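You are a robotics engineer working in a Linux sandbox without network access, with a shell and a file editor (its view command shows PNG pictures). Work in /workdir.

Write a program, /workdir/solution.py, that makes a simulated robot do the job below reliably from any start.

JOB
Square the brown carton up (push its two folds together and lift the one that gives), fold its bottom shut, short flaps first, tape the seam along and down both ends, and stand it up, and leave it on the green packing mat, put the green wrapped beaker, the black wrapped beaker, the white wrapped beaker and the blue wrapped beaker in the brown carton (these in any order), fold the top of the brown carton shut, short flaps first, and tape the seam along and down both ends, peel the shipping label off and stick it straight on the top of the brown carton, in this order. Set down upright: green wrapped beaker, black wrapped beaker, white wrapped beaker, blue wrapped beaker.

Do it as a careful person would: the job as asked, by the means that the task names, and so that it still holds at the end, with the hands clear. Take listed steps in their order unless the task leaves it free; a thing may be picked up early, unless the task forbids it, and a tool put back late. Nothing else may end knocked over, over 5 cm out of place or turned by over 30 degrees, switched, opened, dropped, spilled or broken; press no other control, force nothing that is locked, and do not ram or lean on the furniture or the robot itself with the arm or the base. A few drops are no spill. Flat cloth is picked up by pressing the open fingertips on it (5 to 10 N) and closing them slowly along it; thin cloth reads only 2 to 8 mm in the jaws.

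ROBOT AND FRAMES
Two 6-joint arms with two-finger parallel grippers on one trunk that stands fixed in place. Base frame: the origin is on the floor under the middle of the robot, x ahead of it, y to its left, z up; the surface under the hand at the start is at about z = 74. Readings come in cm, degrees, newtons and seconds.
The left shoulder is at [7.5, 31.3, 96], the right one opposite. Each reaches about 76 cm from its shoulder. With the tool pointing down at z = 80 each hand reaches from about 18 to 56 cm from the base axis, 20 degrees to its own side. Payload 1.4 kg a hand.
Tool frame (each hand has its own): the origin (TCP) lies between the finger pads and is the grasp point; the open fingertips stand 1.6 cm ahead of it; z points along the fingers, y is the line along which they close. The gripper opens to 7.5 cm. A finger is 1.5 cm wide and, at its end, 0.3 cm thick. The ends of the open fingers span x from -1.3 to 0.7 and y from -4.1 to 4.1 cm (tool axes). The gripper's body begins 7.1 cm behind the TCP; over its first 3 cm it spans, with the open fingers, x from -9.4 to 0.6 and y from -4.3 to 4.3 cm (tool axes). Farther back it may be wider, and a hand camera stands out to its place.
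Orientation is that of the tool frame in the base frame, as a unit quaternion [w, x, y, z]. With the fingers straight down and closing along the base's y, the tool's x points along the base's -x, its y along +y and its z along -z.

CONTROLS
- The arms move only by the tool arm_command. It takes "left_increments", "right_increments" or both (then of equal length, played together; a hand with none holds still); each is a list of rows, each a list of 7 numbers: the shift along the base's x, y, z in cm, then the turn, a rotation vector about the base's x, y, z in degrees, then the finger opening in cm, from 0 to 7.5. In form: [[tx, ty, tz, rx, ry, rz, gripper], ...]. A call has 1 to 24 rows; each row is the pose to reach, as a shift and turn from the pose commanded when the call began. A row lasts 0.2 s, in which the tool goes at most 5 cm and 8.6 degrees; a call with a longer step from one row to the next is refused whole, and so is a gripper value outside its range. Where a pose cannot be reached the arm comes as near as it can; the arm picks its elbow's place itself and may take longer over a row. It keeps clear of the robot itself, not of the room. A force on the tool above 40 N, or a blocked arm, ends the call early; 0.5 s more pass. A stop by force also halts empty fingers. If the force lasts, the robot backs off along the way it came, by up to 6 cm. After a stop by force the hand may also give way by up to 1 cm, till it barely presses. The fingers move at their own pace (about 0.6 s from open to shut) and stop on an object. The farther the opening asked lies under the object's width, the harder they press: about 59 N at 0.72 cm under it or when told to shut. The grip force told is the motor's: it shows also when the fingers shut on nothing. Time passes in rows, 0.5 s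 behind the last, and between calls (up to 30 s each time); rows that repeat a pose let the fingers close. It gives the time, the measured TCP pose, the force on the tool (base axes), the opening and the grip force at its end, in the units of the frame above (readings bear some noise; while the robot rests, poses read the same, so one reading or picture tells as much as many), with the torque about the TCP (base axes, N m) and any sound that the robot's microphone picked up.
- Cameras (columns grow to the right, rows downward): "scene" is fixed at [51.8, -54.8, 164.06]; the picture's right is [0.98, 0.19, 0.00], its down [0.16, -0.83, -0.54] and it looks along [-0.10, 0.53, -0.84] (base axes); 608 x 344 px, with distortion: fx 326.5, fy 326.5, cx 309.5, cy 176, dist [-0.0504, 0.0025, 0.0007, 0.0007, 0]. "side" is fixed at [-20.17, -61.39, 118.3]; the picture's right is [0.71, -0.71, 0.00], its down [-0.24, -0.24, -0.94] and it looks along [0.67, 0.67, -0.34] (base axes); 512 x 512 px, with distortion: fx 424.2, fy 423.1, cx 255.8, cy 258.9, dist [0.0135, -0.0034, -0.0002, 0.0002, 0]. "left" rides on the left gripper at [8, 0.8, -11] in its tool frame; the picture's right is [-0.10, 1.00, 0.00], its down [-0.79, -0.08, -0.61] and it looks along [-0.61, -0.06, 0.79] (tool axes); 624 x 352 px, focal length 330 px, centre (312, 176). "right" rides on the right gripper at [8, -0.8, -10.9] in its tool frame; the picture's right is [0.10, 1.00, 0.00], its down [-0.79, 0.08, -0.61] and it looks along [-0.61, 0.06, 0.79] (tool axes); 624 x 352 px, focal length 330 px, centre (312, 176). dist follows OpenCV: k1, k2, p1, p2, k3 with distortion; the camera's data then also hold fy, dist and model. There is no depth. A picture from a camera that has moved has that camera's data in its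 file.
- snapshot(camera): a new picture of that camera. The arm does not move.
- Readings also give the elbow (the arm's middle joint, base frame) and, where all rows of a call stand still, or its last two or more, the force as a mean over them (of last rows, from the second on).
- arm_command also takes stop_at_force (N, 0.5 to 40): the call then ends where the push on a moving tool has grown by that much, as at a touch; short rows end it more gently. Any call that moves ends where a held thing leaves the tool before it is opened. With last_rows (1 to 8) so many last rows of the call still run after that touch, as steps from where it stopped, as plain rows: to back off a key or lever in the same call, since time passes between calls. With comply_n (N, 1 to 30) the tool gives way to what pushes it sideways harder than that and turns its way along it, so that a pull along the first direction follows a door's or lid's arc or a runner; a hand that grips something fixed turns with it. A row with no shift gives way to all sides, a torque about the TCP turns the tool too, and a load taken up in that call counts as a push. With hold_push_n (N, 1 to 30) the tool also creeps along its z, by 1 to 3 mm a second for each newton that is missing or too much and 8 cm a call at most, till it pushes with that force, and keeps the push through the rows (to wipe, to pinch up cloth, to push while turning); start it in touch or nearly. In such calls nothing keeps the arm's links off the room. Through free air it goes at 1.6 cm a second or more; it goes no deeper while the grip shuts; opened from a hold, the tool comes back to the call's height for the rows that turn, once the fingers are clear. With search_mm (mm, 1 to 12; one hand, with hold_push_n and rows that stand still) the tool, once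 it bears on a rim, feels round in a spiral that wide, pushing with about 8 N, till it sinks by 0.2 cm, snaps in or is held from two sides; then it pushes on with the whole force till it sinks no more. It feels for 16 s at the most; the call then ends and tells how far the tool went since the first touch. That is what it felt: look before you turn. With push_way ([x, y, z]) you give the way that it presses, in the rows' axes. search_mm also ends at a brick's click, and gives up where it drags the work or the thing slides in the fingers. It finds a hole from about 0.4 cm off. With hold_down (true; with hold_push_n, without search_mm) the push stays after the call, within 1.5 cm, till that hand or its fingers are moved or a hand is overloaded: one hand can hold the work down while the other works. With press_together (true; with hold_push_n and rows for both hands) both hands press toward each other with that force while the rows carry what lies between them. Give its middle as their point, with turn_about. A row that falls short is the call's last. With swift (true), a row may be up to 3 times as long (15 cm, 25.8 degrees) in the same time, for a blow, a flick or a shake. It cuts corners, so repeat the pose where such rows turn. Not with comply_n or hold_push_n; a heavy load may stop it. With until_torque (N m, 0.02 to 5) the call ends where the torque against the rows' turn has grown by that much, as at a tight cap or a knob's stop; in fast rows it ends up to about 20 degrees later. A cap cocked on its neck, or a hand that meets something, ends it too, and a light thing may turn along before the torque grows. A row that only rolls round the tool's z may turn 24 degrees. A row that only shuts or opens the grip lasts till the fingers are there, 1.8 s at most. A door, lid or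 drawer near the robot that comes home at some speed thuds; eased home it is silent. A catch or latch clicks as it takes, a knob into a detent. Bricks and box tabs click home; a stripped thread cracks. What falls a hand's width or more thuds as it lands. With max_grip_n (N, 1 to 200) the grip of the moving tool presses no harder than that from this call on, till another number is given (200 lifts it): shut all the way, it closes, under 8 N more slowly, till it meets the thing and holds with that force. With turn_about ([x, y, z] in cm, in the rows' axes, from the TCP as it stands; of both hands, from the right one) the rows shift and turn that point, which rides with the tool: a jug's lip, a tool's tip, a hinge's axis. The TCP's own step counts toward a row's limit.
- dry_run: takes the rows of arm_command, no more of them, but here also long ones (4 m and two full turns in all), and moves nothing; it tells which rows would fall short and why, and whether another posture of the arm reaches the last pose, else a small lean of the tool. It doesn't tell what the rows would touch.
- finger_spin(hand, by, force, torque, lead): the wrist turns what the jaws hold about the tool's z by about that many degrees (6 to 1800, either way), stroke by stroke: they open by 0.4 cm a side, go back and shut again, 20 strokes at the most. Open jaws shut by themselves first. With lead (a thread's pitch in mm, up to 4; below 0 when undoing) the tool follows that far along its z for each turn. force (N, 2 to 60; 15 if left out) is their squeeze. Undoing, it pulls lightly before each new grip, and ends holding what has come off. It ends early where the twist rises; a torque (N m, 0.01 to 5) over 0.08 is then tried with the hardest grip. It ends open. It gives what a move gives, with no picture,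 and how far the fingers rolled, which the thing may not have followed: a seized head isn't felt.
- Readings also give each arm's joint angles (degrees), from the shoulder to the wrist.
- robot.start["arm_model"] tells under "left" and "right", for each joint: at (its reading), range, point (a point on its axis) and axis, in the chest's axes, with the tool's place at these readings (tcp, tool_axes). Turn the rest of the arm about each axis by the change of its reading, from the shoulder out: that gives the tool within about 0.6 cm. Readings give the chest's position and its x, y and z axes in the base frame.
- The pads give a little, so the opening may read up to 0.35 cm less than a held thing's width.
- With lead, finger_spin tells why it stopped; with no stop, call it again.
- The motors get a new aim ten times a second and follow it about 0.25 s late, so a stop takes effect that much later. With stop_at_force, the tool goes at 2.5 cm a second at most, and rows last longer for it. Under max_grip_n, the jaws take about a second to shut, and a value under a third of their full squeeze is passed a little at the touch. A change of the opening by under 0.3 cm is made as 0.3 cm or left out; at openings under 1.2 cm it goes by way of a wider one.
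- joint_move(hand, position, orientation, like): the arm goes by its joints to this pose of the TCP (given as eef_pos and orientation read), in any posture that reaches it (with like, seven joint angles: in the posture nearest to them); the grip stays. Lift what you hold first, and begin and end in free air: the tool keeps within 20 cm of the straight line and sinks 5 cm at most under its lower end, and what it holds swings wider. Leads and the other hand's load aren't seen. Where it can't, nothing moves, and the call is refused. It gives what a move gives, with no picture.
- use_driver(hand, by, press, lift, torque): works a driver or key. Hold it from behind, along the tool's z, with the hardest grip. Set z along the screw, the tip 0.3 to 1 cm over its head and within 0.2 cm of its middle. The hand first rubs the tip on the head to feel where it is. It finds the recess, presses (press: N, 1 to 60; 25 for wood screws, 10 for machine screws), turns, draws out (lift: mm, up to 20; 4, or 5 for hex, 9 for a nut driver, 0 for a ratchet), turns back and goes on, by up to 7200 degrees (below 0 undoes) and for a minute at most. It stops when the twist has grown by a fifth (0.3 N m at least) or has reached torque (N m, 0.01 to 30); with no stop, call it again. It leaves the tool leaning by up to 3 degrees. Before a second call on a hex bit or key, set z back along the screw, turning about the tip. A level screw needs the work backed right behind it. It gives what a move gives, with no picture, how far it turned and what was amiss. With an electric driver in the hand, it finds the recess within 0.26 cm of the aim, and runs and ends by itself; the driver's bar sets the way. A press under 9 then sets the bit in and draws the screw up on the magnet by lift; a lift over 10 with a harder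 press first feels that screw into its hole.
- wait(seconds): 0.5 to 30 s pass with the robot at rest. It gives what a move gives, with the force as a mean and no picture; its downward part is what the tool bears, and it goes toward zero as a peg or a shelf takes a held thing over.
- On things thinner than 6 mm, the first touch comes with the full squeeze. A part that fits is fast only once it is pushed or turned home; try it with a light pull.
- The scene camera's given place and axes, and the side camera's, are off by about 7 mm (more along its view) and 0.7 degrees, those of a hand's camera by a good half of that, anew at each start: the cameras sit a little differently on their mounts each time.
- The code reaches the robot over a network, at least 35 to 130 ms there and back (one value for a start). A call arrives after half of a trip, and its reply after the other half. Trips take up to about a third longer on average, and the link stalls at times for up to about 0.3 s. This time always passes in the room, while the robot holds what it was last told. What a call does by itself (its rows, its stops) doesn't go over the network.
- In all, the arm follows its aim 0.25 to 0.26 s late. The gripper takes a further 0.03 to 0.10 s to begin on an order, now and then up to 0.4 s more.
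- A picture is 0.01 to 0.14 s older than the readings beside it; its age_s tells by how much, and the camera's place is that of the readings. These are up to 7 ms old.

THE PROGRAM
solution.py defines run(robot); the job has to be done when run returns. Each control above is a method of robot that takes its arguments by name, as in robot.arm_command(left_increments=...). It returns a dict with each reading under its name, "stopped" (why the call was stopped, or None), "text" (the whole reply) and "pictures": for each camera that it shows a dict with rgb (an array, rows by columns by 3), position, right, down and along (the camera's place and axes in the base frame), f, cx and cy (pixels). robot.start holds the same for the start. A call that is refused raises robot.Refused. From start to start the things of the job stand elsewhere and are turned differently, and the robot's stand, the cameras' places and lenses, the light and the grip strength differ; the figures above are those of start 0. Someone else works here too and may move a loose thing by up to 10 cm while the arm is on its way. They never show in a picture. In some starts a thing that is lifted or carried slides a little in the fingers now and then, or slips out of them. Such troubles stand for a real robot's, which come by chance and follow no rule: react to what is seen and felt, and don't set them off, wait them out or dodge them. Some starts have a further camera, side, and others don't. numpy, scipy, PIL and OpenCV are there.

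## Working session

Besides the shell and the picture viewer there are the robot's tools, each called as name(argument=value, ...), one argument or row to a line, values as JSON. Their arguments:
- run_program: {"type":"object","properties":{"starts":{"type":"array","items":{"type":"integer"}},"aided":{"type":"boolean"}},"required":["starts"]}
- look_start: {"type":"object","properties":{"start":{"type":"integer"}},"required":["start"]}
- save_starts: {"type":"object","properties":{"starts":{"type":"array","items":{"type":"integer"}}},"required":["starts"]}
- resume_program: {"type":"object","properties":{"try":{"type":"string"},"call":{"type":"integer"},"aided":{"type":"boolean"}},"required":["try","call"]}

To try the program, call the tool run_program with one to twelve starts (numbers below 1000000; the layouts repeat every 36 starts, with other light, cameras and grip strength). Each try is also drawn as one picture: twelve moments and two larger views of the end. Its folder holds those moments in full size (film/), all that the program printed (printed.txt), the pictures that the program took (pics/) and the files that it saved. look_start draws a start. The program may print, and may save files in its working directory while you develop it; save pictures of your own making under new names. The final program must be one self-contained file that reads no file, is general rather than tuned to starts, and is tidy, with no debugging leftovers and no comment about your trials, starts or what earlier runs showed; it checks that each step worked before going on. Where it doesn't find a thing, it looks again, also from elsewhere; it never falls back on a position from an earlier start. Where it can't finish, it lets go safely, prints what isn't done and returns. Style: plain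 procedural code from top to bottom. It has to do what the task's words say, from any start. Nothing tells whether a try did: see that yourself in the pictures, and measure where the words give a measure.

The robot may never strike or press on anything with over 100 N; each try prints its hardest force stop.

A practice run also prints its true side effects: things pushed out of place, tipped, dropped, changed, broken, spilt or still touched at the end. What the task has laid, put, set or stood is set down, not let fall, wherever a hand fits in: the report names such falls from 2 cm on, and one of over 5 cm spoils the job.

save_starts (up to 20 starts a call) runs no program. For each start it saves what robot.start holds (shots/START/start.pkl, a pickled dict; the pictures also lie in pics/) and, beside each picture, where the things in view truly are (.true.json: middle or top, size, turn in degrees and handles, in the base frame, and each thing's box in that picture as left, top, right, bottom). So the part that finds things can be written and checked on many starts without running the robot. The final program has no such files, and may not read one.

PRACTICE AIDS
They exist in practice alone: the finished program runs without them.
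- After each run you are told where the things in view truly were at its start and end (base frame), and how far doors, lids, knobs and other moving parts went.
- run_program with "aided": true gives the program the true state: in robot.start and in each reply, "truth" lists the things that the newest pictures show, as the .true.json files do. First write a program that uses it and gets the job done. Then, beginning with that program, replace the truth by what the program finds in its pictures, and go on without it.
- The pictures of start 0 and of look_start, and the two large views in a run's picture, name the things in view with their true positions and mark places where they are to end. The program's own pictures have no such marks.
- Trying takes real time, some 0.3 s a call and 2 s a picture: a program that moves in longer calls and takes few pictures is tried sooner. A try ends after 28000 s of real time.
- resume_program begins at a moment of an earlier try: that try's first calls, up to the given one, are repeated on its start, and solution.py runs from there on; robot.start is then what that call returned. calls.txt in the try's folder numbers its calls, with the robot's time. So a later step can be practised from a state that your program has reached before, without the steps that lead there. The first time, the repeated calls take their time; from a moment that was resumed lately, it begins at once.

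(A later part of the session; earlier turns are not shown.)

View /workdir/tmp/sheet0.png

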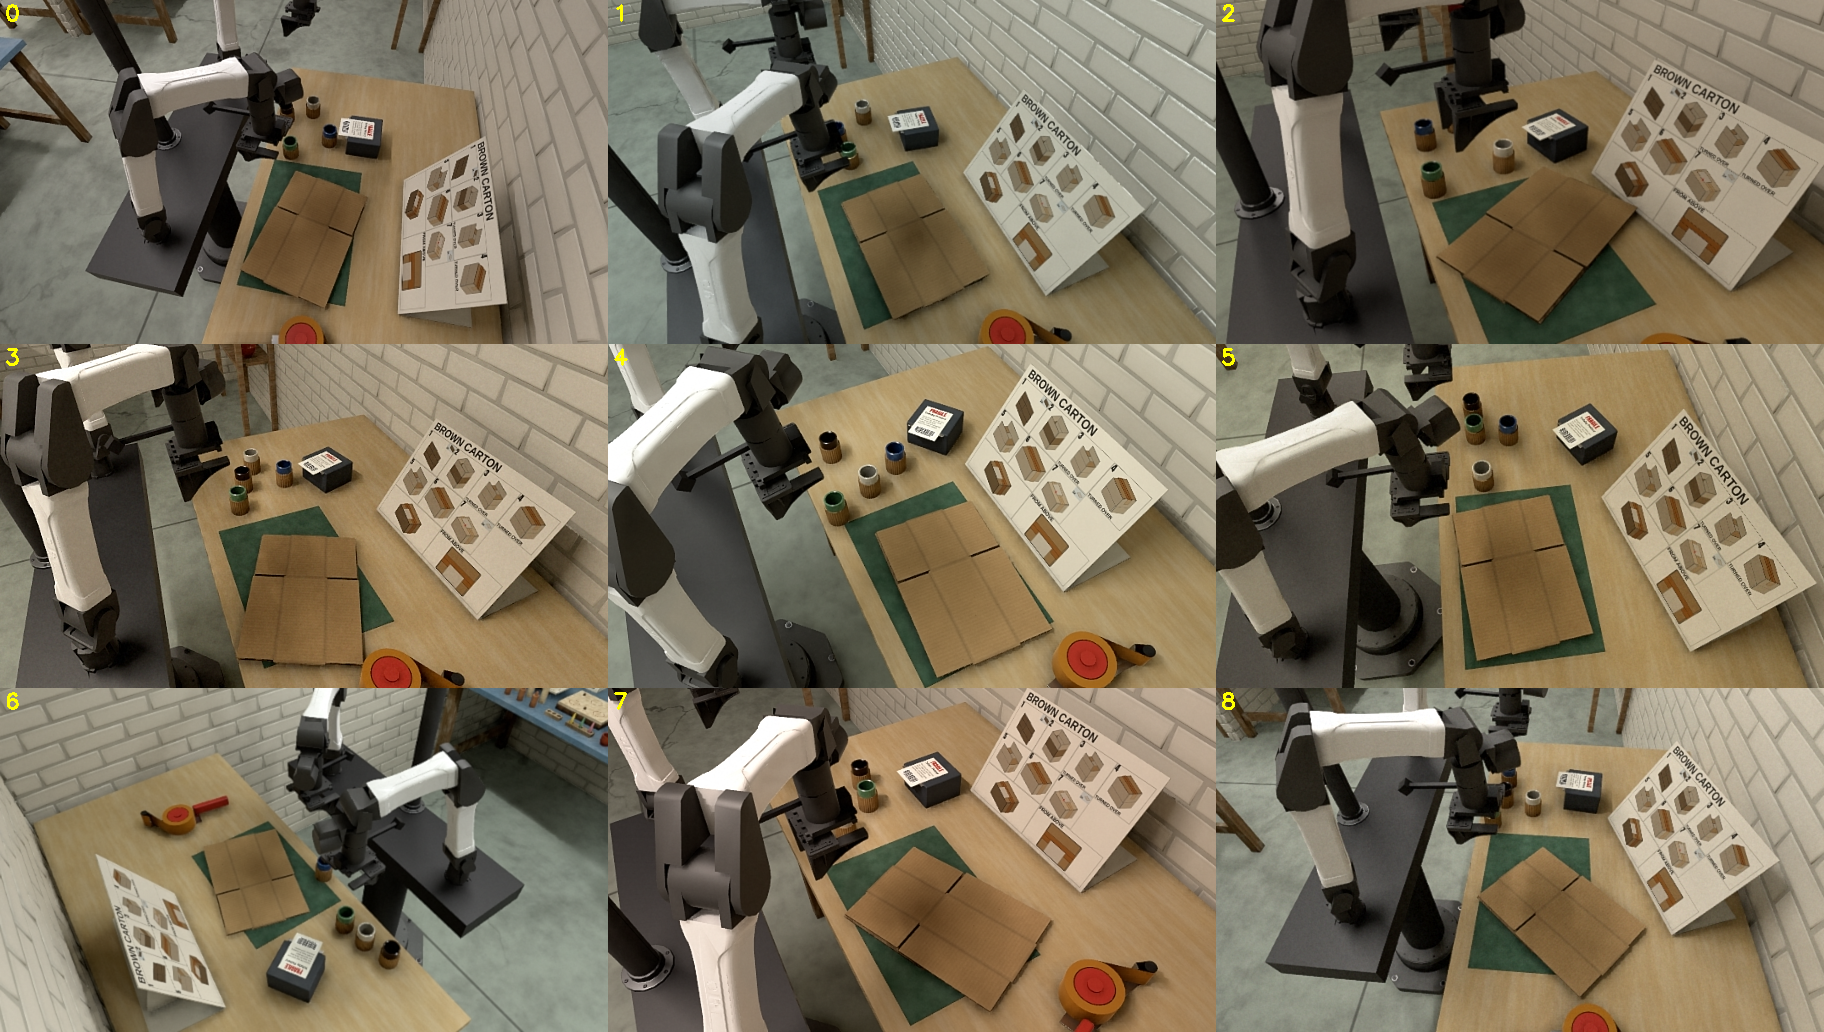

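```bash
cd /workdir; python3 -c "
import json,pickle,glob
names={}
for s in range(36):
    st=pickle.load(open(f'shots/{s}/start.pkl','rb'))
    T={}
    for f in glob.glob(f'shots/{s}/pics/*.true.json'):
        for t in json.load(open(f))['things']: T[t['name']]=t; names.setdefault(t['name'],(s,t))
    c=T.get('brown carton',{});m=T['green packing mat']
    tp=[(n,t.get('centre'),t.get('yaw')) for n,t in T.items() if 'tape' in n]
    print(s,len(st['pictures']),c.get('centre'),c.get('yaw'),'mat',m['top'][:2],tp, st['pictures']['scene']['position'].round(), st['pictures']['scene']['f'])
    if s>20: print('     ',[(n.split()[0],t['centre'][:2]) for n,t in T.items() if 'carton' not in n and 'mat' not in n])
for n,t in names.items():
    if t[0]>0 or 'flap' in n and 'top' in n: print(t)
"
```

```text
0 4 [45.6, -10.3, 74.4] -103.0 mat [42.5, -15.0] [] [ 52. -55. 164.] 326.5
1 4 [45.6, -1.2, 74.4] -87.0 mat [42.5, -5.0] [] [ 26. -58. 159.] 377.5
2 4 [39.8, -20.9, 74.4] 30.0 mat [42.5, -20.0] [] [ 17. -79. 140.] 450.7
3 4 [50.2, -14.9, 74.4] -115.0 mat [47.5, -15.0] [] [ 26. -75. 148.] 388.3
4 4 [54.8, -16.4, 74.4] -94.0 mat [52.5, -20.0] [] [ 27. -63. 161.] 442.6
5 4 [50.1, -8.3, 74.4] -84.0 mat [52.5, -15.0] [] [ 47. -54. 167.] 429.0
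6 4 [52.3, -4.0, 74.4] -106.0 mat [47.5, -10.0] [] [ 87.  74. 184.] 450.7
7 4 [47.2, -3.1, 74.4] -66.0 mat [47.5, -5.0] [] [ 19. -55. 155.] 450.7
8 4 [48.2, -15.0, 74.4] -42.0 mat [47.5, -15.0] [] [ 48. -66. 157.] 356.5
9 4 [43.1, -10.0, 74.4] -110.0 mat [42.5, -10.0] [] [ 27. -61. 158.] 400.0
10 4 [46.5, -19.3, 74.4] -84.0 mat [52.5, -20.0] [] [ 31. -75. 148.] 411.4
11 4 [52.1, -24.0, 74.4] -91.0 mat [52.5, -25.0] [] [ 51.  67. 161.] 407.4
12 4 [41.4, -20.5, 74.4] -17.0 mat [42.5, -20.0] [] [-29.  90. 221.] 450.7
13 4 [43.2, -12.7, 74.4] -79.0 mat [47.5, -15.0] [] [ 32.  76. 153.] 408.0
14 4 [39.5, -7.0, 74.4] -77.0 mat [42.5, -10.0] [] [ 41. -53. 167.] 403.9
15 4 [33.1, -16.3, 74.4] -76.0 mat [37.5, -15.0] [] [ 42.  70. 161.] 412.6
16 4 [45.5, -20.4, 74.4] -86.0 mat [52.5, -20.0] [] [ 43. -77. 156.] 343.9
17 4 [38.4, -3.7, 74.4] -82.0 mat [42.5, -5.0] [] [ 82. -65. 181.] 450.7
18 4 [38.2, -8.2, 74.4] -96.0 mat [37.5, -10.0] [] [ 26.  65. 163.] 450.7
19 4 [47.6, -16.6, 74.4] -101.0 mat [42.5, -20.0] [] [  8. -73. 145.] 450.7
20 4 [42.8, -21.3, 74.4] -68.0 mat [42.5, -25.0] [] [ 45. -73. 159.] 418.2
21 4 None None mat [47.5, -25.0] [] [  4.  48. 164.] 318.4
      [('green', [54.8, 21.6]), ('black', [43.9, 20.4]), ('white', [37.7, -0.1]), ('blue', [41.5, 10.2]), ('shipping', [53.6, 7.9]), ('label', [56.2, 8.2])]
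22 4 [42.1, -13.4, 74.4] -95.0 mat [47.5, -15.0] [] [ 53.  78. 151.] 387.3
      [('green', [42.1, 15.0]), ('black', [32.9, 21.0]), ('white', [53.4, 33.6]), ('blue', [45.7, 35.3]), ('shipping', [56.6, 20.0])]
23 4 [47.9, -14.8, 74.4] -54.0 mat [47.5, -15.0] [] [ 26.  57. 167.] 417.1
      [('green', [41.1, 12.1]), ('black', [53.1, 29.7]), ('white', [36.0, 26.9]), ('blue', [50.4, 18.7]), ('shipping', [59.5, 17.9])]
24 4 [40.3, -12.3, 74.4] -85.0 mat [47.5, -10.0] [] [ 44.  79. 153.] 409.5
      [('green', [35.0, 17.0]), ('black', [31.2, 28.5]), ('white', [48.0, 17.7]), ('blue', [40.8, 33.4]), ('shipping', [62.7, 27.0])]
25 4 [38.2, -5.4, 74.4] -90.0 mat [42.5, -10.0] [] [ 73. -57. 156.] 339.1
      [('green', [35.4, 17.0]), ('black', [23.9, 23.3]), ('white', [34.0, 34.1]), ('blue', [37.4, 25.9]), ('shipping', [50.3, 26.3]), ('label', [52.3, 27.9])]
26 4 [33.8, -5.5, 74.4] -20.0 mat [37.5, -15.0] [] [ 69. -55. 156.] 362.3
      [('green', [31.3, 27.0]), ('black', [22.4, 33.2]), ('white', [35.1, 17.0]), ('blue', [25.0, 12.9]), ('shipping', [50.8, 20.2]), ('label', [53.2, 20.9])]
27 4 [37.5, -2.5, 74.4] -90.0 mat [37.5, -10.0] [] [ -2. 105. 154.] 450.7
      [('green', [33.2, 16.0]), ('black', [25.2, 23.8]), ('white', [26.8, 33.7]), ('blue', [39.6, 24.7]), ('shipping', [48.5, 24.0])]
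28 4 [45.4, -20.1, 74.4] -90.0 mat [52.5, -15.0] [] [ 32.  62. 164.] 374.1
      [('green', [64.3, 8.7]), ('black', [40.0, 20.5]), ('white', [41.4, 30.3]), ('blue', [48.9, 12.4]), ('shipping', [64.3, 23.0])]
29 4 [36.3, -1.6, 74.4] -10.0 mat [37.5, -10.0] [] [ 78. -25. 167.] 363.4
      [('green', [61.3, 12.0]), ('black', [26.3, 23.2]), ('white', [44.3, 25.6]), ('blue', [28.1, 38.8]), ('shipping', [53.9, 25.4]), ('label', [56.5, 25.8])]
30 4 [33.3, -10.9, 74.4] -77.0 mat [37.5, -15.0] [] [ 26. -70. 160.] 450.7
      [('green', [28.5, 18.5]), ('black', [25.2, 33.7]), ('white', [29.4, 9.7]), ('blue', [35.1, 27.2]), ('shipping', [52.0, 20.2]), ('label', [54.2, 21.5])]
31 4 [47.5, -9.8, 74.4] -86.0 mat [47.5, -15.0] [] [ 73.  69. 141.] 389.8
      [('green', [50.5, 23.0]), ('black', [49.8, 31.5]), ('white', [30.7, -2.9]), ('blue', [43.7, 14.8]), ('shipping', [64.4, 19.9])]
32 4 [52.8, -8.7, 74.4] -120.0 mat [52.5, -15.0] [] [ 30.  58. 172.] 422.3
      [('green', [66.7, 31.1]), ('black', [40.6, 24.1]), ('white', [51.3, 14.1]), ('blue', [61.7, 21.1]), ('shipping', [70.1, 18.0])]
33 4 [47.4, -18.2, 74.4] -89.0 mat [47.5, -20.0] [] [ 28.  62. 164.] 436.5
      [('green', [40.6, 23.1]), ('black', [32.0, 29.1]), ('white', [37.6, 6.2]), ('blue', [48.6, 11.6]), ('shipping', [64.6, 13.3])]
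34 4 [45.6, -9.9, 74.4] -112.0 mat [47.5, -10.0] [] [ 16.  56. 166.] 388.7
      [('green', [41.3, 37.3]), ('black', [55.3, 37.5]), ('white', [39.3, 26.1]), ('blue', [41.2, 14.0]), ('shipping', [59.7, 25.6])]
35 4 [39.6, -18.0, 74.4] -71.0 mat [42.5, -25.0] [] [ 21. -87. 138.] 437.9
      [('green', [31.5, 26.7]), ('black', [24.8, 12.9]), ('white', [54.1, -1.5]), ('blue', [32.0, 1.4]), ('shipping', [47.4, 11.2])]
(0, {'name': 'brown carton left top flap', 'centre': [54.7, -8.8, 75.0], 'handles': [[57.6, -9.5, 75.0]], 'moves': 'turns', 'axis': [0.22, 0.97, -0.03], 'pivot': [51.0, -7.9, 75.0], 'now': 0.0, 'shut_open': [90.0, 0.0], 'box': [292, 289, 358, 317]})
(1, {'name': 'brown carton front top flap', 'centre': [54.5, -0.8, 74.4], 'handles': [[57.4, -0.6, 74.4]], 'moves': 'turns', 'axis': [0.05, -1.0, 0.0], 'pivot': [50.7, -0.9, 74.4], 'now': 0.0, 'shut_open': [90.0, 0.0], 'box': [165, 309, 197, 317]})
(2, {'name': 'brown carton back top flap', 'centre': [48.4, -5.8, 75.3], 'handles': [[47.0, -3.2, 75.3]], 'moves': 'turns', 'axis': [-0.87, -0.49, 0.0], 'pivot': [50.3, -9.1, 75.3], 'now': 0.0, 'shut_open': [90.0, 0.0], 'box': [199, 287, 291, 328]})
(2, {'name': 'brown carton right top flap', 'centre': [51.7, -4.4, 74.6], 'handles': [[50.2, -1.8, 74.6]], 'moves': 'turns', 'axis': [0.87, 0.49, 0.03], 'pivot': [53.6, -7.7, 74.6], 'now': 0.0, 'shut_open': [90.0, 0.0], 'box': [207, 320, 241, 333]})
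(6, {'name': 'label feeder', 'centre': [57.6, 24.9, 77.7], 'size': [12.0, 11.8, 7.5], 'yaw': -58.0, 'tilt': 0, 'foot_top_z': [74.0, 81.5], 'box': [76, 270, 175, 362]})
```

View /workdir/tmp/sheet1.png

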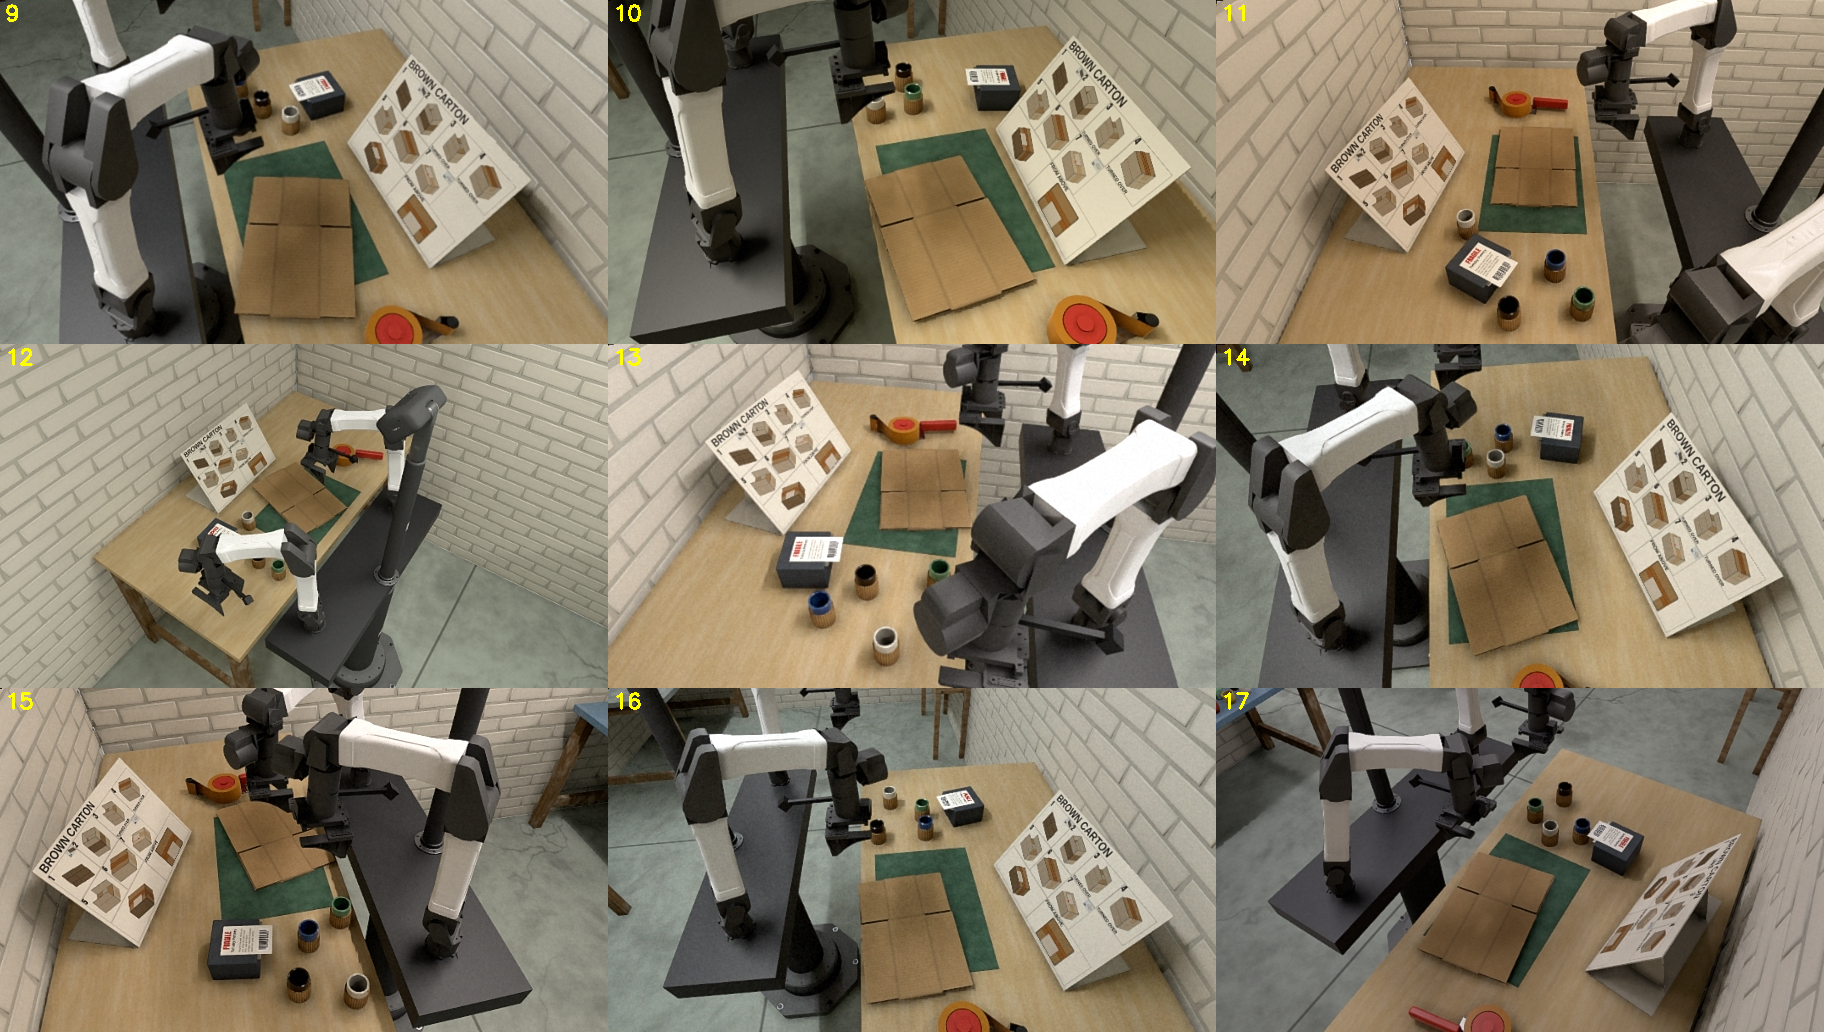

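```bash
cd /workdir; cat > tmp/kin0.py <<'E'
import pickle,numpy as np
from scipy.spatial.transform import Rotation as Rot
np.set_printoptions(precision=3,suppress=True,linewidth=150)
def zero(m):
    at=np.radians(m['at']);P=np.array(m['point']);A=np.array(m['axis']);tcp=np.array(m['tcp']);T=np.array(m['tool_axes']).T
    P=P.copy();A=A.copy()
    for i in range(7):
        if i==2: continue
        R=Rot.from_rotvec(-at[i]*A[i]/np.linalg.norm(A[i])).as_matrix()
        for j in range(i+1,7):
            P[j]=P[i]+R@(P[j]-P[i]);A[j]=R@A[j]
        tcp=P[i]+R@(tcp-P[i]);T=R@T
    return P,A,tcp,T
for s in [0,5]:
    st=pickle.load(open(f'shots/{s}/start.pkl','rb'))
    print(st['chest position'],st['chest axes'])
    for h in ['left','right']:
        P,A,t,T=zero(st['arm_model'][h]);print(h);print(np.hstack([P,A]));print(t,T)
for s in range(36):
    st=pickle.load(open(f'shots/{s}/start.pkl','rb'))
    print(s,st['chest position'],st['arm_model']['left']['point'][0],st['pictures']['left']['f'],st['pictures']['left']['rgb'].shape,st['pictures']['side']['position'].round() if 'side' in st['pictures'] else None)
E
python3 tmp/kin0.py; python3 -c "
import pickle,numpy as np,cv2
from PIL import Image
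ims=[]
for s in [0,2,7,11]:
    st=pickle.load(open(f'shots/{s}/start.pkl','rb'))
    ims.append(st['pictures']['side']['rgb'])
Image.fromarray(np.vstack([np.hstack(ims[:2]),np.hstack(ims[2:])])).save('tmp/a.png')
"
```

```text
[0.0, -0.01, 96.0] [[1.0, 0.0, 0.0], [0.0, 1.0, 0.0], [0.0, 0.0, 1.0]]
left
[[ 6.    30.    -4.09   0.     0.    -1.   ]
 [ 8.004 30.001  0.     0.     1.     0.   ]
 [ 8.004 30.001  0.     0.     0.     0.   ]
 [ 8.005 29.999 26.404  0.     1.     0.   ]
 [ 2.006 29.997 50.898  0.     1.     0.   ]
 [-1.941 30.002 58.301 -1.     0.    -0.   ]
 [ 2.004 26.475 58.294 -0.     1.     0.   ]]
[ 6.406 13.368 58.294] [[ 1.  0.  0.]
 [-0. -0. -1.]
 [-0.  1. -0.]]
right
[[  6.    -30.     -4.09    0.      0.      1.   ]
 [  8.001 -29.994   0.      0.      1.      0.   ]
 [  8.001 -29.994   0.      0.      0.      0.   ]
 [  8.001 -29.991  26.396   0.      1.      0.   ]
 [  1.998 -29.997  50.899   0.      1.      0.   ]
 [ -1.951 -30.     58.303   1.     -0.      0.   ]
 [  2.002 -26.474  58.298   0.      1.      0.   ]]
[  6.398 -13.373  58.298] [[ 1. -0.  0.]
 [-0.  0.  1.]
 [-0. -1.  0.]]
[0.01, 0.0, 96.0] [[1.0, 0.0004, 0.0], [-0.0004, 1.0, 0.0], [0.0, 0.0, 1.0]]
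left
[[ 6.    30.    -4.09   0.     0.    -1.   ]
 [ 8.004 29.999  0.    -0.     1.     0.   ]
 [ 8.004 29.999  0.     0.     0.     0.   ]
 [ 8.    29.998 26.403 -0.     1.     0.   ]
 [ 2.009 29.998 50.904 -0.     1.    -0.   ]
 [-1.942 29.999 58.307 -1.    -0.     0.   ]
 [ 2.01  26.471 58.309 -0.     1.    -0.   ]]
[ 6.41  13.371 58.306] [[ 1.  0.  0.]
 [ 0.  0. -1.]
 [-0.  1.  0.]]
right
[[  6.    -30.     -4.09    0.      0.      1.   ]
 [  8.    -29.999  -0.      0.      1.      0.   ]
 [  8.    -29.999  -0.      0.      0.      0.   ]
 [  7.999 -29.994  26.398   0.      1.      0.   ]
 [  1.994 -29.993  50.901   0.      1.     -0.   ]
 [ -1.957 -29.997  58.305   1.     -0.     -0.   ]
 [  1.998 -26.47   58.307   0.      1.     -0.   ]]
[  6.402 -13.37   58.307] [[ 1. -0.  0.]
 [-0. -0.  1.]
 [-0. -1. -0.]]
0 [0.0, -0.01, 96.0] [6.0, 30.0, -4.09] 329.8 (352, 624, 3) [-20. -61. 118.]
1 [-0.02, -0.01, 95.99] [6.0, 30.0, -4.09] 329.8 (352, 624, 3) [ -7.  84. 117.]
2 [-0.0, -0.0, 96.02] [6.0, 30.0, -4.09] 329.8 (352, 624, 3) [ 63. 120. 145.]
3 [-0.0, -0.01, 96.02] [6.0, 30.0, -4.09] 329.8 (352, 624, 3) [ -4.  81. 116.]
4 [0.01, 0.0, 96.01] [6.0, 30.0, -4.09] 329.8 (352, 624, 3) [-18. -64. 117.]
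5 [0.01, 0.0, 96.0] [6.0, 30.0, -4.09] 329.8 (352, 624, 3) [ 89.  77. 128.]
6 [-0.0, 0.01, 96.02] [6.0, 30.0, -4.09] 329.8 (352, 624, 3) [ 10.  79. 121.]
7 [0.0, 0.0, 95.97] [6.0, 30.0, -4.09] 329.8 (352, 624, 3) [ 51. 133. 135.]
8 [0.01, -0.02, 96.0] [6.0, 30.0, -4.09] 329.8 (352, 624, 3) [ 71.  75. 125.]
9 [0.02, 0.0, 96.0] [6.0, 30.0, -4.09] 329.8 (352, 624, 3) [ 87.  82. 118.]
10 [-0.02, -0.0, 96.0] [6.0, 30.0, -4.09] 329.8 (352, 624, 3) [ 88.  75. 130.]
11 [-0.0, -0.0, 96.0] [6.0, 30.0, -4.09] 329.8 (352, 624, 3) [ -7. -79. 108.]
12 [-0.01, 0.01, 95.97] [6.0, 30.0, -4.09] 329.8 (352, 624, 3) [  2. -82. 117.]
13 [0.0, 0.0, 96.02] [6.0, 30.0, -4.09] 329.8 (352, 624, 3) [ -3. -75. 110.]
14 [-0.02, -0.01, 95.99] [6.0, 30.0, -4.09] 329.8 (352, 624, 3) [ 79.  86. 115.]
15 [0.02, 0.0, 96.02] [6.0, 30.0, -4.09] 329.8 (352, 624, 3) [ 32. 127. 131.]
16 [0.0, 0.01, 96.0] [6.0, 30.0, -4.09] 329.8 (352, 624, 3) [ 63. 129. 125.]
17 [-0.0, -0.01, 96.01] [6.0, 30.0, -4.09] 329.8 (352, 624, 3) [  4.  78. 115.]
18 [-0.01, 0.02, 96.02] [6.0, 30.0, -4.09] 329.8 (352, 624, 3) [ 24.  96. 111.]
19 [0.01, -0.02, 96.0] [6.0, 30.0, -4.09] 329.8 (352, 624, 3) [ -5.  80. 124.]
20 [0.01, -0.01, 96.01] [6.0, 30.0, -4.09] 329.8 (352, 624, 3) [ 69.  85. 120.]
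21 [0.0, -0.0, 96.01] [6.0, 30.0, -4.09] 329.8 (352, 624, 3) [ 11. -86. 128.]
22 [0.01, -0.01, 95.99] [6.0, 30.0, -4.09] 329.8 (352, 624, 3) [  7. -75. 126.]
23 [-0.0, 0.01, 96.0] [6.0, 30.0, -4.09] 329.8 (352, 624, 3) [  7. -76. 131.]
24 [-0.01, 0.01, 95.99] [6.0, 30.0, -4.09] 329.8 (352, 624, 3) [ 34. 166. 150.]
25 [-0.01, -0.0, 96.01] [6.0, 30.0, -4.09] 329.8 (352, 624, 3) [ 52.  92. 122.]
26 [0.02, 0.01, 95.99] [6.0, 30.0, -4.09] 329.8 (352, 624, 3) [  9.  83. 116.]
27 [0.01, -0.0, 96.01] [6.0, 30.0, -4.09] 329.8 (352, 624, 3) [ 79. -70. 117.]
28 [0.01, 0.0, 95.98] [6.0, 30.0, -4.09] 329.8 (352, 624, 3) [-21. -57. 131.]
29 [0.01, -0.0, 96.0] [6.0, 30.0, -4.09] 329.8 (352, 624, 3) [  7.  89. 111.]
30 [-0.01, 0.0, 95.99] [6.0, 30.0, -4.09] 329.8 (352, 624, 3) [ 76.  82. 108.]
31 [-0.02, 0.01, 96.0] [6.0, 30.0, -4.09] 329.8 (352, 624, 3) [-11. 143. 152.]
32 [-0.0, -0.02, 96.01] [6.0, 30.0, -4.09] 329.8 (352, 624, 3) [ -2. -68. 125.]
33 [-0.01, -0.01, 95.98] [6.0, 30.0, -4.09] 329.8 (352, 624, 3) [ -1. -75. 127.]
34 [0.02, 0.0, 95.99] [6.0, 30.0, -4.09] 329.8 (352, 624, 3) [ 82.  84. 128.]
35 [-0.01, 0.01, 96.0] [6.0, 30.0, -4.09] 329.8 (352, 624, 3) [-31.  38. 126.]
```

View /workdir/tmp/a.png

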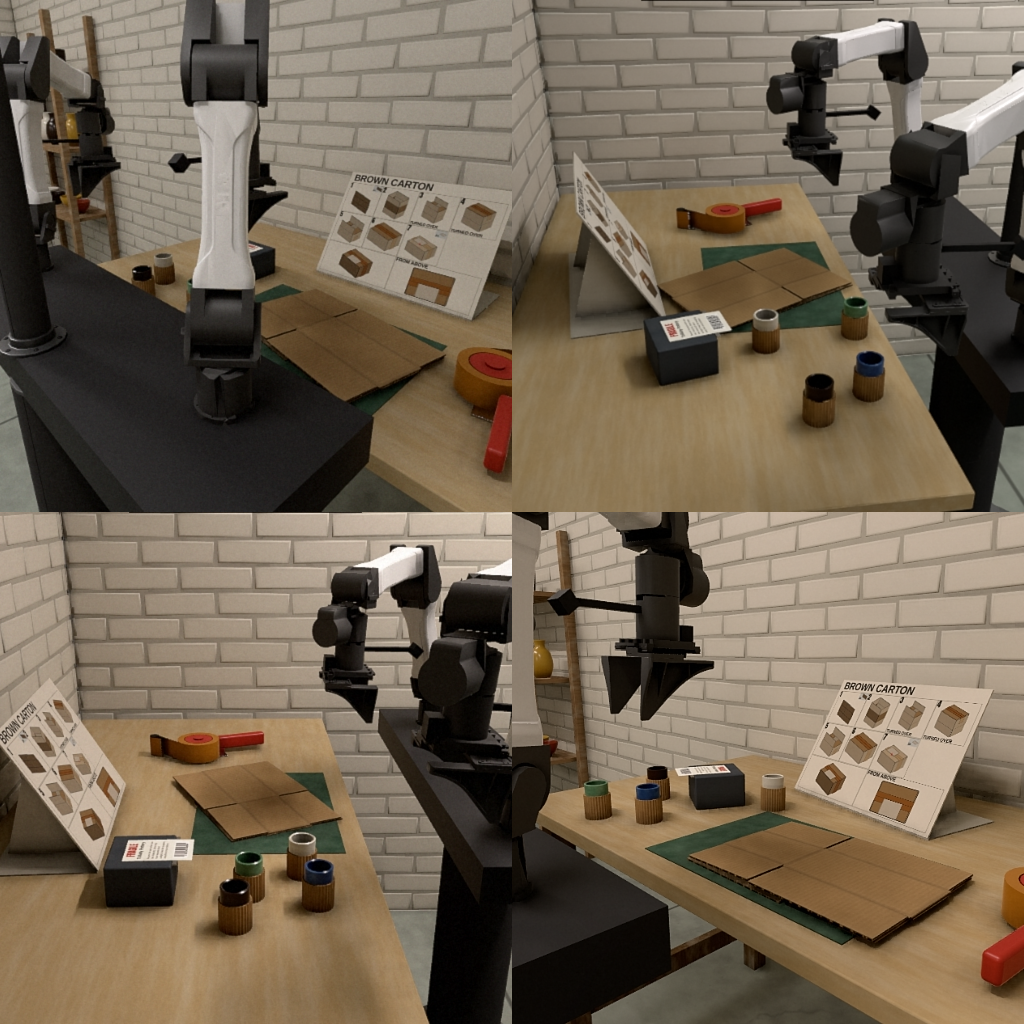

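```bash
cd /workdir; mkdir -p src exp; cat > src/kin.py <<'E'
import numpy as np
import cv2
from scipy.spatial.transform import Rotation as Rot
from scipy.optimize import least_squares

np.set_printoptions(precision=2, suppress=True, linewidth=170)
EX, EY, EZ = np.eye(3)
SIDE = {"left": 1.0, "right": -1.0}
LIMITS = np.array([[-148, 173], [-88, 118], [2, 175], [-88, 88], [2, 178], [-118, 118]], float)


def vec(*a):
    return np.array(a, float)


def unit(v):
    return np.asarray(v, float) / np.linalg.norm(v)


def rot(axis, deg):
    return Rot.from_rotvec(unit(axis) * np.radians(deg)).as_matrix()


def rotvec(R):
    return np.degrees(Rot.from_matrix(R).as_rotvec())


def from_rotvec(v):
    return Rot.from_rotvec(np.radians(v)).as_matrix()


def from_quat(q):
    return Rot.from_quat([q[1], q[2], q[3], q[0]]).as_matrix()


def to_quat(R):
    q = Rot.from_matrix(R).as_quat()
    return [float(q[3]), float(q[0]), float(q[1]), float(q[2])]


def frame(z, x):
    """Tool axes with the fingers along z and the camera's side as near to x as can be."""
    z = unit(z)
    x = unit(np.asarray(x, float) - z * np.dot(x, z))
    return np.column_stack([x, np.cross(z, x), z])


def wrap(deg):
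    return (deg + 180.0) % 360.0 - 180.0


def forward(hand, q):
    """TCP, tool axes, and the points and axes of the six joints, at joint angles q."""
    s = SIDE[hand]
    pts = np.array([[6, 30 * s, 91.9], [8, 30 * s, 96], [8, 30 * s, 122.4], [2, 30 * s, 146.9], [2, 30 * s, 154.3], [2, 30 * s, 154.3]])
    axes = np.array([[0, 0, -s], [0, 1, 0], [0, 1, 0], [0, 1, 0], [-s, 0, 0], [0, 1, 0]], float)
    R, t = np.eye(3), np.zeros(3)
    P, A = [], []
    for p, a, angle in zip(pts, axes, q):
        P.append(R @ p + t)
        A.append(R @ a)
        turn = rot(a, angle)
        t = t + R @ (p - turn @ p)
        R = R @ turn
    tool = np.array([[1, 0, 0], [0, 0, -s], [0, s, 0]], float)
    return R @ vec(6.4, 13.37 * s, 154.3) + t, R @ tool, np.array(P), np.array(A)


def inverse(hand, p, R):
    """Joint angles that reach a pose, and the degrees left to the nearest joint limit (below 0: out of reach)."""
    s = SIDE[hand]
    w = p - 4.4 * R[:, 0] - 16.63 * R[:, 2] - vec(6, 30 * s, 96)
    az = np.arctan2(w[1], w[0])
    out, normal = vec(np.cos(az), np.sin(az), 0), vec(-np.sin(az), np.cos(az), 0)
    z = R[:, 2]
    q5 = np.degrees(np.arccos(np.clip(-s * np.dot(z, normal), -1, 1)))
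    pitch = np.arctan2(np.dot(z, out), z[2])
    a, b = np.dot(w, out) - 2 - 7.4 * np.sin(pitch), w[2] - 7.4 * np.cos(pitch)
    upper, fore, kink = 26.4, np.hypot(6, 24.5), np.arctan2(6, 24.5)
    c = (a * a + b * b - upper ** 2 - fore ** 2) / (2 * upper * fore)
    bend = np.arccos(np.clip(c, -1, 1))
    q2 = np.arctan2(a, b) - np.arctan2(fore * np.sin(bend), upper + fore * np.cos(bend))
    q3 = bend + kink
    q4 = wrap(np.degrees(pitch - q2 - q3))
    x0 = out * np.cos(pitch) - EZ * np.sin(pitch)
    q6 = -s * np.degrees(np.arctan2(np.dot(np.cross(x0, R[:, 0]), z), np.dot(x0, R[:, 0])))
    q = vec(-s * np.degrees(az), np.degrees(q2), np.degrees(q3), q4, q5, q6)
    room = min(np.min(q - LIMITS[:, 0]), np.min(LIMITS[:, 1] - q), np.degrees(bend) - 12 - 100 * max(0.0, c - 1))
    return q, room
E
cat > tmp/t.py <<'E'
exec(open('src/kin.py').read())
import pickle
for s in [0,5,12]:
    st=pickle.load(open(f'shots/{s}/start.pkl','rb'))
    for h in SIDE:
        q=np.delete(st[h+'_joint angles'],2)
        p,R,P,A=forward(h,q)
        print(p,st[h+'_eef_pos'],rotvec(R@from_quat(st[h+'_orientation']).T),q,inverse(h,p,R))
rng=np.random.default_rng(0)
for i in range(6):
    q=rng.uniform([-60,0,40,-80,10,-110],[60,80,150,80,170,110]);h=['left','right'][i%2]
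    p,R,_,_=forward(h,q);print(q,inverse(h,p,R))
E
python3 tmp/t.py
```

```text
[24.01 48.65 97.83] [23.99, 48.62, 97.83] [0.06 0.01 0.02] [-39.3   4.  100.9  74.9  90.8 -39.4] (array([-39.3,   4. , 100.9,  74.9,  90.8, -39.4]), np.float64(13.099999999999966))
[26.67 -6.   97.89] [26.65, -6.0, 97.9] [ 0.07  0.02 -0.01] [43.8 16.3 86.1 77.4 90.1 43.7] (array([43.8, 16.3, 86.1, 77.4, 90.1, 43.7]), np.float64(10.599999999999909))
[32.28 22.92 97.78] [32.27, 22.9, 97.77] [-0.    0.06  0.  ] [13.2  9.1 95.2 75.5 90.4 13.2] (array([13.2,  9.1, 95.2, 75.5, 90.4, 13.2]), np.float64(12.5))
[ 31.43 -10.29  97.81] [31.42, -10.25, 97.82] [ 0.07  0.   -0.05] [33.3 19.6 82.1 79.  89.6 33. ] (array([33.3, 19.6, 82.1, 79. , 89.6, 33. ]), np.float64(9.00000000000017))
[27.9  43.86 97.67] [27.9, 43.85, 97.67] [-0.02  0.01 -0.04] [-27.5   5.2  99.9  74.6  90.6 -27.2] (array([-27.5,   5.2,  99.9,  74.6,  90.6, -27.2]), np.float64(13.399999999999949))
[ 33.22 -20.88  97.91] [33.25, -20.89, 97.89] [0.02 0.02 0.1 ] [15.9 12.9 90.5 77.1 89.6 15.8] (array([15.9, 12.9, 90.5, 77.1, 89.6, 15.8]), np.float64(10.900000000000034))
[ 16.44  21.58  44.51 -77.36 140.12  90.81] (array([ 16.44,  21.58,  44.51, -77.36, 140.12,  90.81]), np.float64(10.644421684564861))
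[  12.8    58.36   99.8    69.61  140.54 -109.4 ] (array([  12.8 ,   58.36,   99.8 ,   69.61,  140.54, -109.4 ]), np.float64(8.602470037432582))
[ 42.89   2.69 120.26 -51.9  148.11   9.12] (array([ 42.89,   2.69, 120.26, -51.9 , 148.11,   9.12]), np.float64(29.891372424018186))
[-24.03  33.81  43.12 -60.11 117.3   32.38] (array([-24.03,  33.81,  43.12, -60.11, 117.3 ,  32.38]), np.float64(17.35437871420934))
[ 13.85  30.69 149.69  76.93 119.69  33.1 ] (array([ 13.85,  30.69, 149.69,  76.93, 119.69,  33.1 ]), np.float64(11.066345795803215))
[ 22.61  31.11  54.86  35.44  94.06 -41.75] (array([ 22.61,  31.11,  54.86,  35.44,  94.06, -41.75]), np.float64(29.099830440673813))
```

```bash
cd /workdir; cat > exp/base0.py <<'E'
S = {}

def begin(robot):
    S["robot"] = robot
    S["now"] = robot.start
    S["cmd"] = {h: [pos(h), ori(h), float(robot.start[h + "_width"])] for h in SIDE}

def pos(h):
    return np.array(S["now"][h + "_eef_pos"], float)

def ori(h):
    return from_quat(S["now"][h + "_orientation"])

def line(a, b, step=3.0, turn=7.0, least=1):
    (p0, R0, g0), (p1, R1, g1) = a, b
    rv = rotvec(R1 @ R0.T)
    n = int(max(least, np.ceil(np.linalg.norm(p1 - p0) / step), np.ceil(np.linalg.norm(rv) / turn)))
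    return [(p0 + (p1 - p0) * k / n, from_rotvec(rv * k / n) @ R0, g1) for k in range(1, n + 1)]

def play(rows, show=False, **opt):
    n = max(len(r) for r in rows.values())
    rows = {h: list(r) + [r[-1]] * (n - len(r)) for h, r in rows.items()}
    for i in range(0, n, 24):
        args = {}
        for h, r in rows.items():
            p0, R0, _ = S["cmd"][h]
            args[h + "_increments"] = [[float(v) for v in (*(p - p0), *rotvec(R @ R0.T), g)] for p, R, g in r[i:i + 24]]
        S["now"] = S["robot"].arm_command(**args, **opt)
        for h, r in rows.items():
            S["cmd"][h] = list(r[i:i + 24][-1])
        if show or S["now"]["stopped"]:
            print(S["now"]["text"], S["now"]["stopped"], list(S["now"]["pictures"]))
        if S["now"]["stopped"]:
            return False
    return True

def go(h, p=None, R=None, g=None, step=3.0, turn=7.0, **opt):
    a = S["cmd"][h]
    b = (a[0] if p is None else np.array(p, float), a[1] if R is None else R, a[2] if g is None else g)
    ok = play({h: line(a, b, step, turn)}, **opt)
    print("go", h, b[0], "room %.0f" % inverse(h, b[0], b[1])[1], "err", pos(h) - b[0], rotvec(ori(h) @ b[1].T), "F", S["now"][h + "_ft_force"], "w", S["now"][h + "_width"])
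    return ok

def snap(c):
    S["now"] = S["robot"].snapshot(camera=c)
    return S["now"]["pictures"][c]

DOWN = frame(-EZ, -EX)
E
cat > mk.sh <<'E'
#!/bin/bash
cat src/kin.py "$@" > solution.py
python3 -m py_compile solution.py
E
chmod +x mk.sh
cat > exp/e1.py <<'E'
def run(robot):
    begin(robot)
    print([k for k in robot.start], dir(robot))
    go("right", (40,-10,100), rot(EY,-45)@DOWN, show=True)
    r=robot.snapshot(camera="right"); print(r["text"], list(r))
    go("right", (56,-22,96), rot(EY,-40)@DOWN)
    snap("right")
    go("right", (56,-8,96), rot(EY,-40)@DOWN)
    snap("right")
    go("right", (56,-22,106), rot(EY,-40)@DOWN)
    snap("right")
    go("right", (56,-8,106), rot(EY,-40)@DOWN)
    snap("right")
    go("right", (40,-48,100), rot(EY,0)@DOWN)
    snap("right")
    go("right", (45,-48,90), rot(EY,10)@DOWN)
    snap("right")
    go("right", (52,-48,88), rot(EY,10)@DOWN)
    snap("right")
    go("right", (36,-48,86), rot(EY,0)@DOWN)
    snap("right")
    go("left", (50,19,92), rot(EY,0)@DOWN)
    snap("left")
    go("left", (40,19,90), rot(EY,-40)@DOWN)
    snap("left")
    snap("scene")
    print(robot.dry_run(right_increments=[[60,0,0,0,0,0,7]])["text"])
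    print(robot.wait(seconds=1)["text"])
E
./mk.sh exp/base0.py exp/e1.py
```

```text
(no output)
```

run_program(
  starts=[0],
  aided=true,
)

```text
start 0: the program ran to its end; ended at 24 s after 25 calls; force stops 0; side effects: none; picture: runs/003_start0/film.png
truly, at the start (base frame, cm): brown carton middle [45.6, -10.3, 74.4], turned -103.0 degrees; green packing mat top [42.5, -15.0, 74.2], turned -90.0 degrees; green wrapped beaker middle [32.6, 9.9, 77.6], turned 178.0 degrees; brown carton inside top [41.3, -9.3, 82.0], turned -103.0 degrees; black wrapped beaker middle [27.8, 25.4, 77.6], turned -72.0 degrees; white wrapped beaker middle [36.7, 29.8, 77.6], turned -124.0 degrees; blue wrapped beaker middle [44.7, 17.3, 77.6], turned -78.0 degrees; shipping label middle [53.5, 19.0, 81.5], turned -90.0 degrees; brown carton left bottom flap middle [38.1, -5.0, 75.0], turned to 0.0 degrees (shut 90.0, open 0.0); brown carton front bottom flap middle [37.0, -8.3, 74.4], turned to 0.0 degrees (shut 90.0, open 0.0); brown carton back bottom flap middle [33.6, -23.0, 75.3], turned to 0.0 degrees (shut 90.0, open 0.0); brown carton left wall middle [46.4, -6.9, 75.0], turned to 2.0 degrees (shut 90.0, open 0.0); brown carton right bottom flap middle [33.2, -26.5, 74.6], turned to -0.0 degrees (shut 90.0, open 0.0); brown carton back wall middle [42.3, -24.9, 75.3], turned to 178.0 degrees (shut 90.0, open 0.0); brown carton right wall middle [41.5, -28.4, 74.6], turned to 2.0 degrees (shut 90.0, open 0.0); brown carton left top flap middle [54.7, -8.8, 75.0], turned to 0.0 degrees (shut 90.0, open 0.0)
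truly, at the end (base frame, cm): brown carton middle [45.6, -10.3, 74.4], turned -103.0 degrees; green packing mat top [42.5, -15.0, 74.2], turned -90.0 degrees; green wrapped beaker middle [32.6, 9.9, 77.6], turned 178.0 degrees; brown carton inside top [41.3, -9.3, 82.0], turned -103.0 degrees; black wrapped beaker middle [27.8, 25.4, 77.6], turned -72.0 degrees; white wrapped beaker middle [36.7, 29.8, 77.6], turned -124.0 degrees; blue wrapped beaker middle [44.7, 17.3, 77.6], turned -78.0 degrees; shipping label middle [53.5, 19.0, 81.5], turned -90.0 degrees; label feeder middle [56.1, 19.0, 77.7], turned -90.0 degrees; red tape gun middle [44.4, -48.6, 76.9], turned 10.0 degrees; brown carton right bottom flap middle [33.2, -26.5, 74.6], turned to -0.0 degrees (shut 90.0, open 0.0); brown carton right wall middle [41.5, -28.4, 74.6], turned to 2.0 degrees (shut 90.0, open 0.0); brown carton back bottom flap middle [33.6, -23.0, 75.3], turned to 0.0 degrees (shut 90.0, open 0.0); brown carton back wall middle [42.3, -24.9, 75.3], turned to 178.0 degrees (shut 90.0, open 0.0); brown carton right top flap middle [49.8, -30.3, 74.6], turned to -0.0 degrees (shut 90.0, open 0.0); brown carton left bottom flap middle [38.1, -5.0, 75.0], turned to 0.0 degrees (shut 90.0, open 0.0)
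truly, parts that move: brown carton left bottom flap turns from 90 (shut) to 0 (open) degrees: 0 at the start, 0 to 0 on the way, 0 at the end; brown carton front bottom flap turns from 90 (shut) to 0 (open) degrees: 0 at the start, 0 to 0 on the way, 0 at the end; brown carton back bottom flap turns from 90 (shut) to 0 (open) degrees: 0 at the start, 0 to 0 on the way, 0 at the end; brown carton left wall turns from 90 (shut) to 0 (open) degrees: 2 at the start, 2 to 2 on the way, 2 at the end; brown carton right bottom flap turns from 90 (shut) to 0 (open) degrees: -0 at the start, -0 to -0 on the way, -0 at the end; brown carton back wall turns from 90 (shut) to 0 (open) degrees: 178 at the start, 178 to 178 on the way, 178 at the end; brown carton right wall turns from 90 (shut) to 0 (open) degrees: 2 at the start, 2 to 2 on the way, 2 at the end; brown carton left top flap turns from 90 (shut) to 0 (open) degrees: 0 at the start, 0 to 0 on the way, 0 at the end
004]
right_ft_force: [1.0, 1.4, 0.6]
right_ft_torque: [-0.03, 0.05, -0.01]
right_width: 7.5
right_finger_force: 0.0
right_joint angles: [38.2, 1.6, 0.0, 105.8, 34.7, 115.2, 29.2]
right_elbow: [8.21, -28.29, 122.41]
right joints allow a turn about the tool's z of: [90.0, -150.0]
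chest position: [0.0, -0.01, 96.0]
chest axes: [[1.0, 0.0, 0.0], [0.0, 1.0, 0.0], [0.0, 0.0, 1.0]] None []
go right [ 40. -10. 100.] room 54 err [-0.02  0.26 -0.02] [0.34 0.59 0.39] F [1.0, 1.4, 0.6] w 7.5
taken ['stopped', 'text', 'taken', 'truth', 'pictures']
go right [ 56. -22.  96.] room 57 err [-0.27  0.16  0.22] [ 0.23 -0.71 -0.28] F [-2.7, 0.4, -1.0] w 7.5
go right [56. -8. 96.] room 38 err [-0.14 -0.23  0.27] [ 0.35 -0.35  0.37] F [-3.1, -2.4, -1.4] w 7.5
go right [ 56. -22. 106.] room 30 err [ 0.25  0.02 -0.9 ] [-0.32  0.59 -0.12] F [0.2, 0.6, -0.5] w 7.5
go right [ 56.  -8. 106.] room -16 err [-0.01 -0.93  0.42] [ 0.57 -0.96  0.45] F [-1.3, -1.2, -1.2] w 7.5
go right [ 40. -48. 100.] room -5 err [0.98 1.56 0.05] [-0.23 -4.01 -0.11] F [-2.3, 1.2, -1.6] w 7.5
go right [ 45. -48.  90.] room -17 err [0.64 1.45 0.75] [-0.58 -6.45 -0.06] F [-3.7, 0.6, -1.2] w 7.5
go right [ 52. -48.  88.] room -59 err [-5.69  1.4   2.22] [-0.8  -6.91  0.07] F [2.4, -1.6, 0.2] w 7.5
go right [ 36. -48.  86.] room 32 err [-6.48  1.88  2.45] [-0.46 -3.9   0.  ] F [2.2, -0.7, -1.0] w 7.5
go left [50. 19. 92.] room -12 err [ 2.27  0.29 -0.34] [-1.83 -7.8   0.11] F [0.0, 0.6, -0.2] w 7.5
go left [40. 19. 90.] room 45 err [-0.51  0.84 -0.06] [-0.22  0.38 -0.08] F [2.1, -0.8, 0.0] w 7.5
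right hand would fall short: row 1 (row 1: joint 4 at its end (1 is at the shoulder); short by 37.7 cm and 0.0 degrees; no clear posture reaches the last pose from here)
time: 23.9
left_eef_pos: [39.36, 19.83, 89.91]
left_orientation: [0.341, 0.0, 0.94, -0.003]
left_ft_force: [1.0, -0.3, 0.8]
left_mean force: [1.57, -0.13, 0.23]
left_ft_torque: [0.02, 0.02, -0.03]
left_width: 7.5
left_finger_force: 0.0
left_joint angles: [21.1, -2.8, 0.0, 132.6, 12.2, 103.1, 16.6]
left_elbow: [6.7, 29.69, 122.4]
right_eef_pos: [29.47, -46.11, 88.44]
right_orientation: [0.034, 0.0, 0.999, -0.004]
right_ft_force: [0.8, -0.8, 0.0]
right_mean force: [1.06, -0.48, 0.05]
right_ft_torque: [-0.03, 0.01, 0.01]
right_width: 7.5
right_finger_force: 0.0
right_joint angles: [-30.9, 11.4, 0.0, 113.7, 51.3, 88.4, -30.8]
right_elbow: [12.2, -33.7, 121.88]
chest position: [0.0, -0.01, 96.0]
chest axes: [[1.0, 0.0, 0.0], [0.0, 1.0, 0.0], [0.0, 0.0, 1.0]]
```

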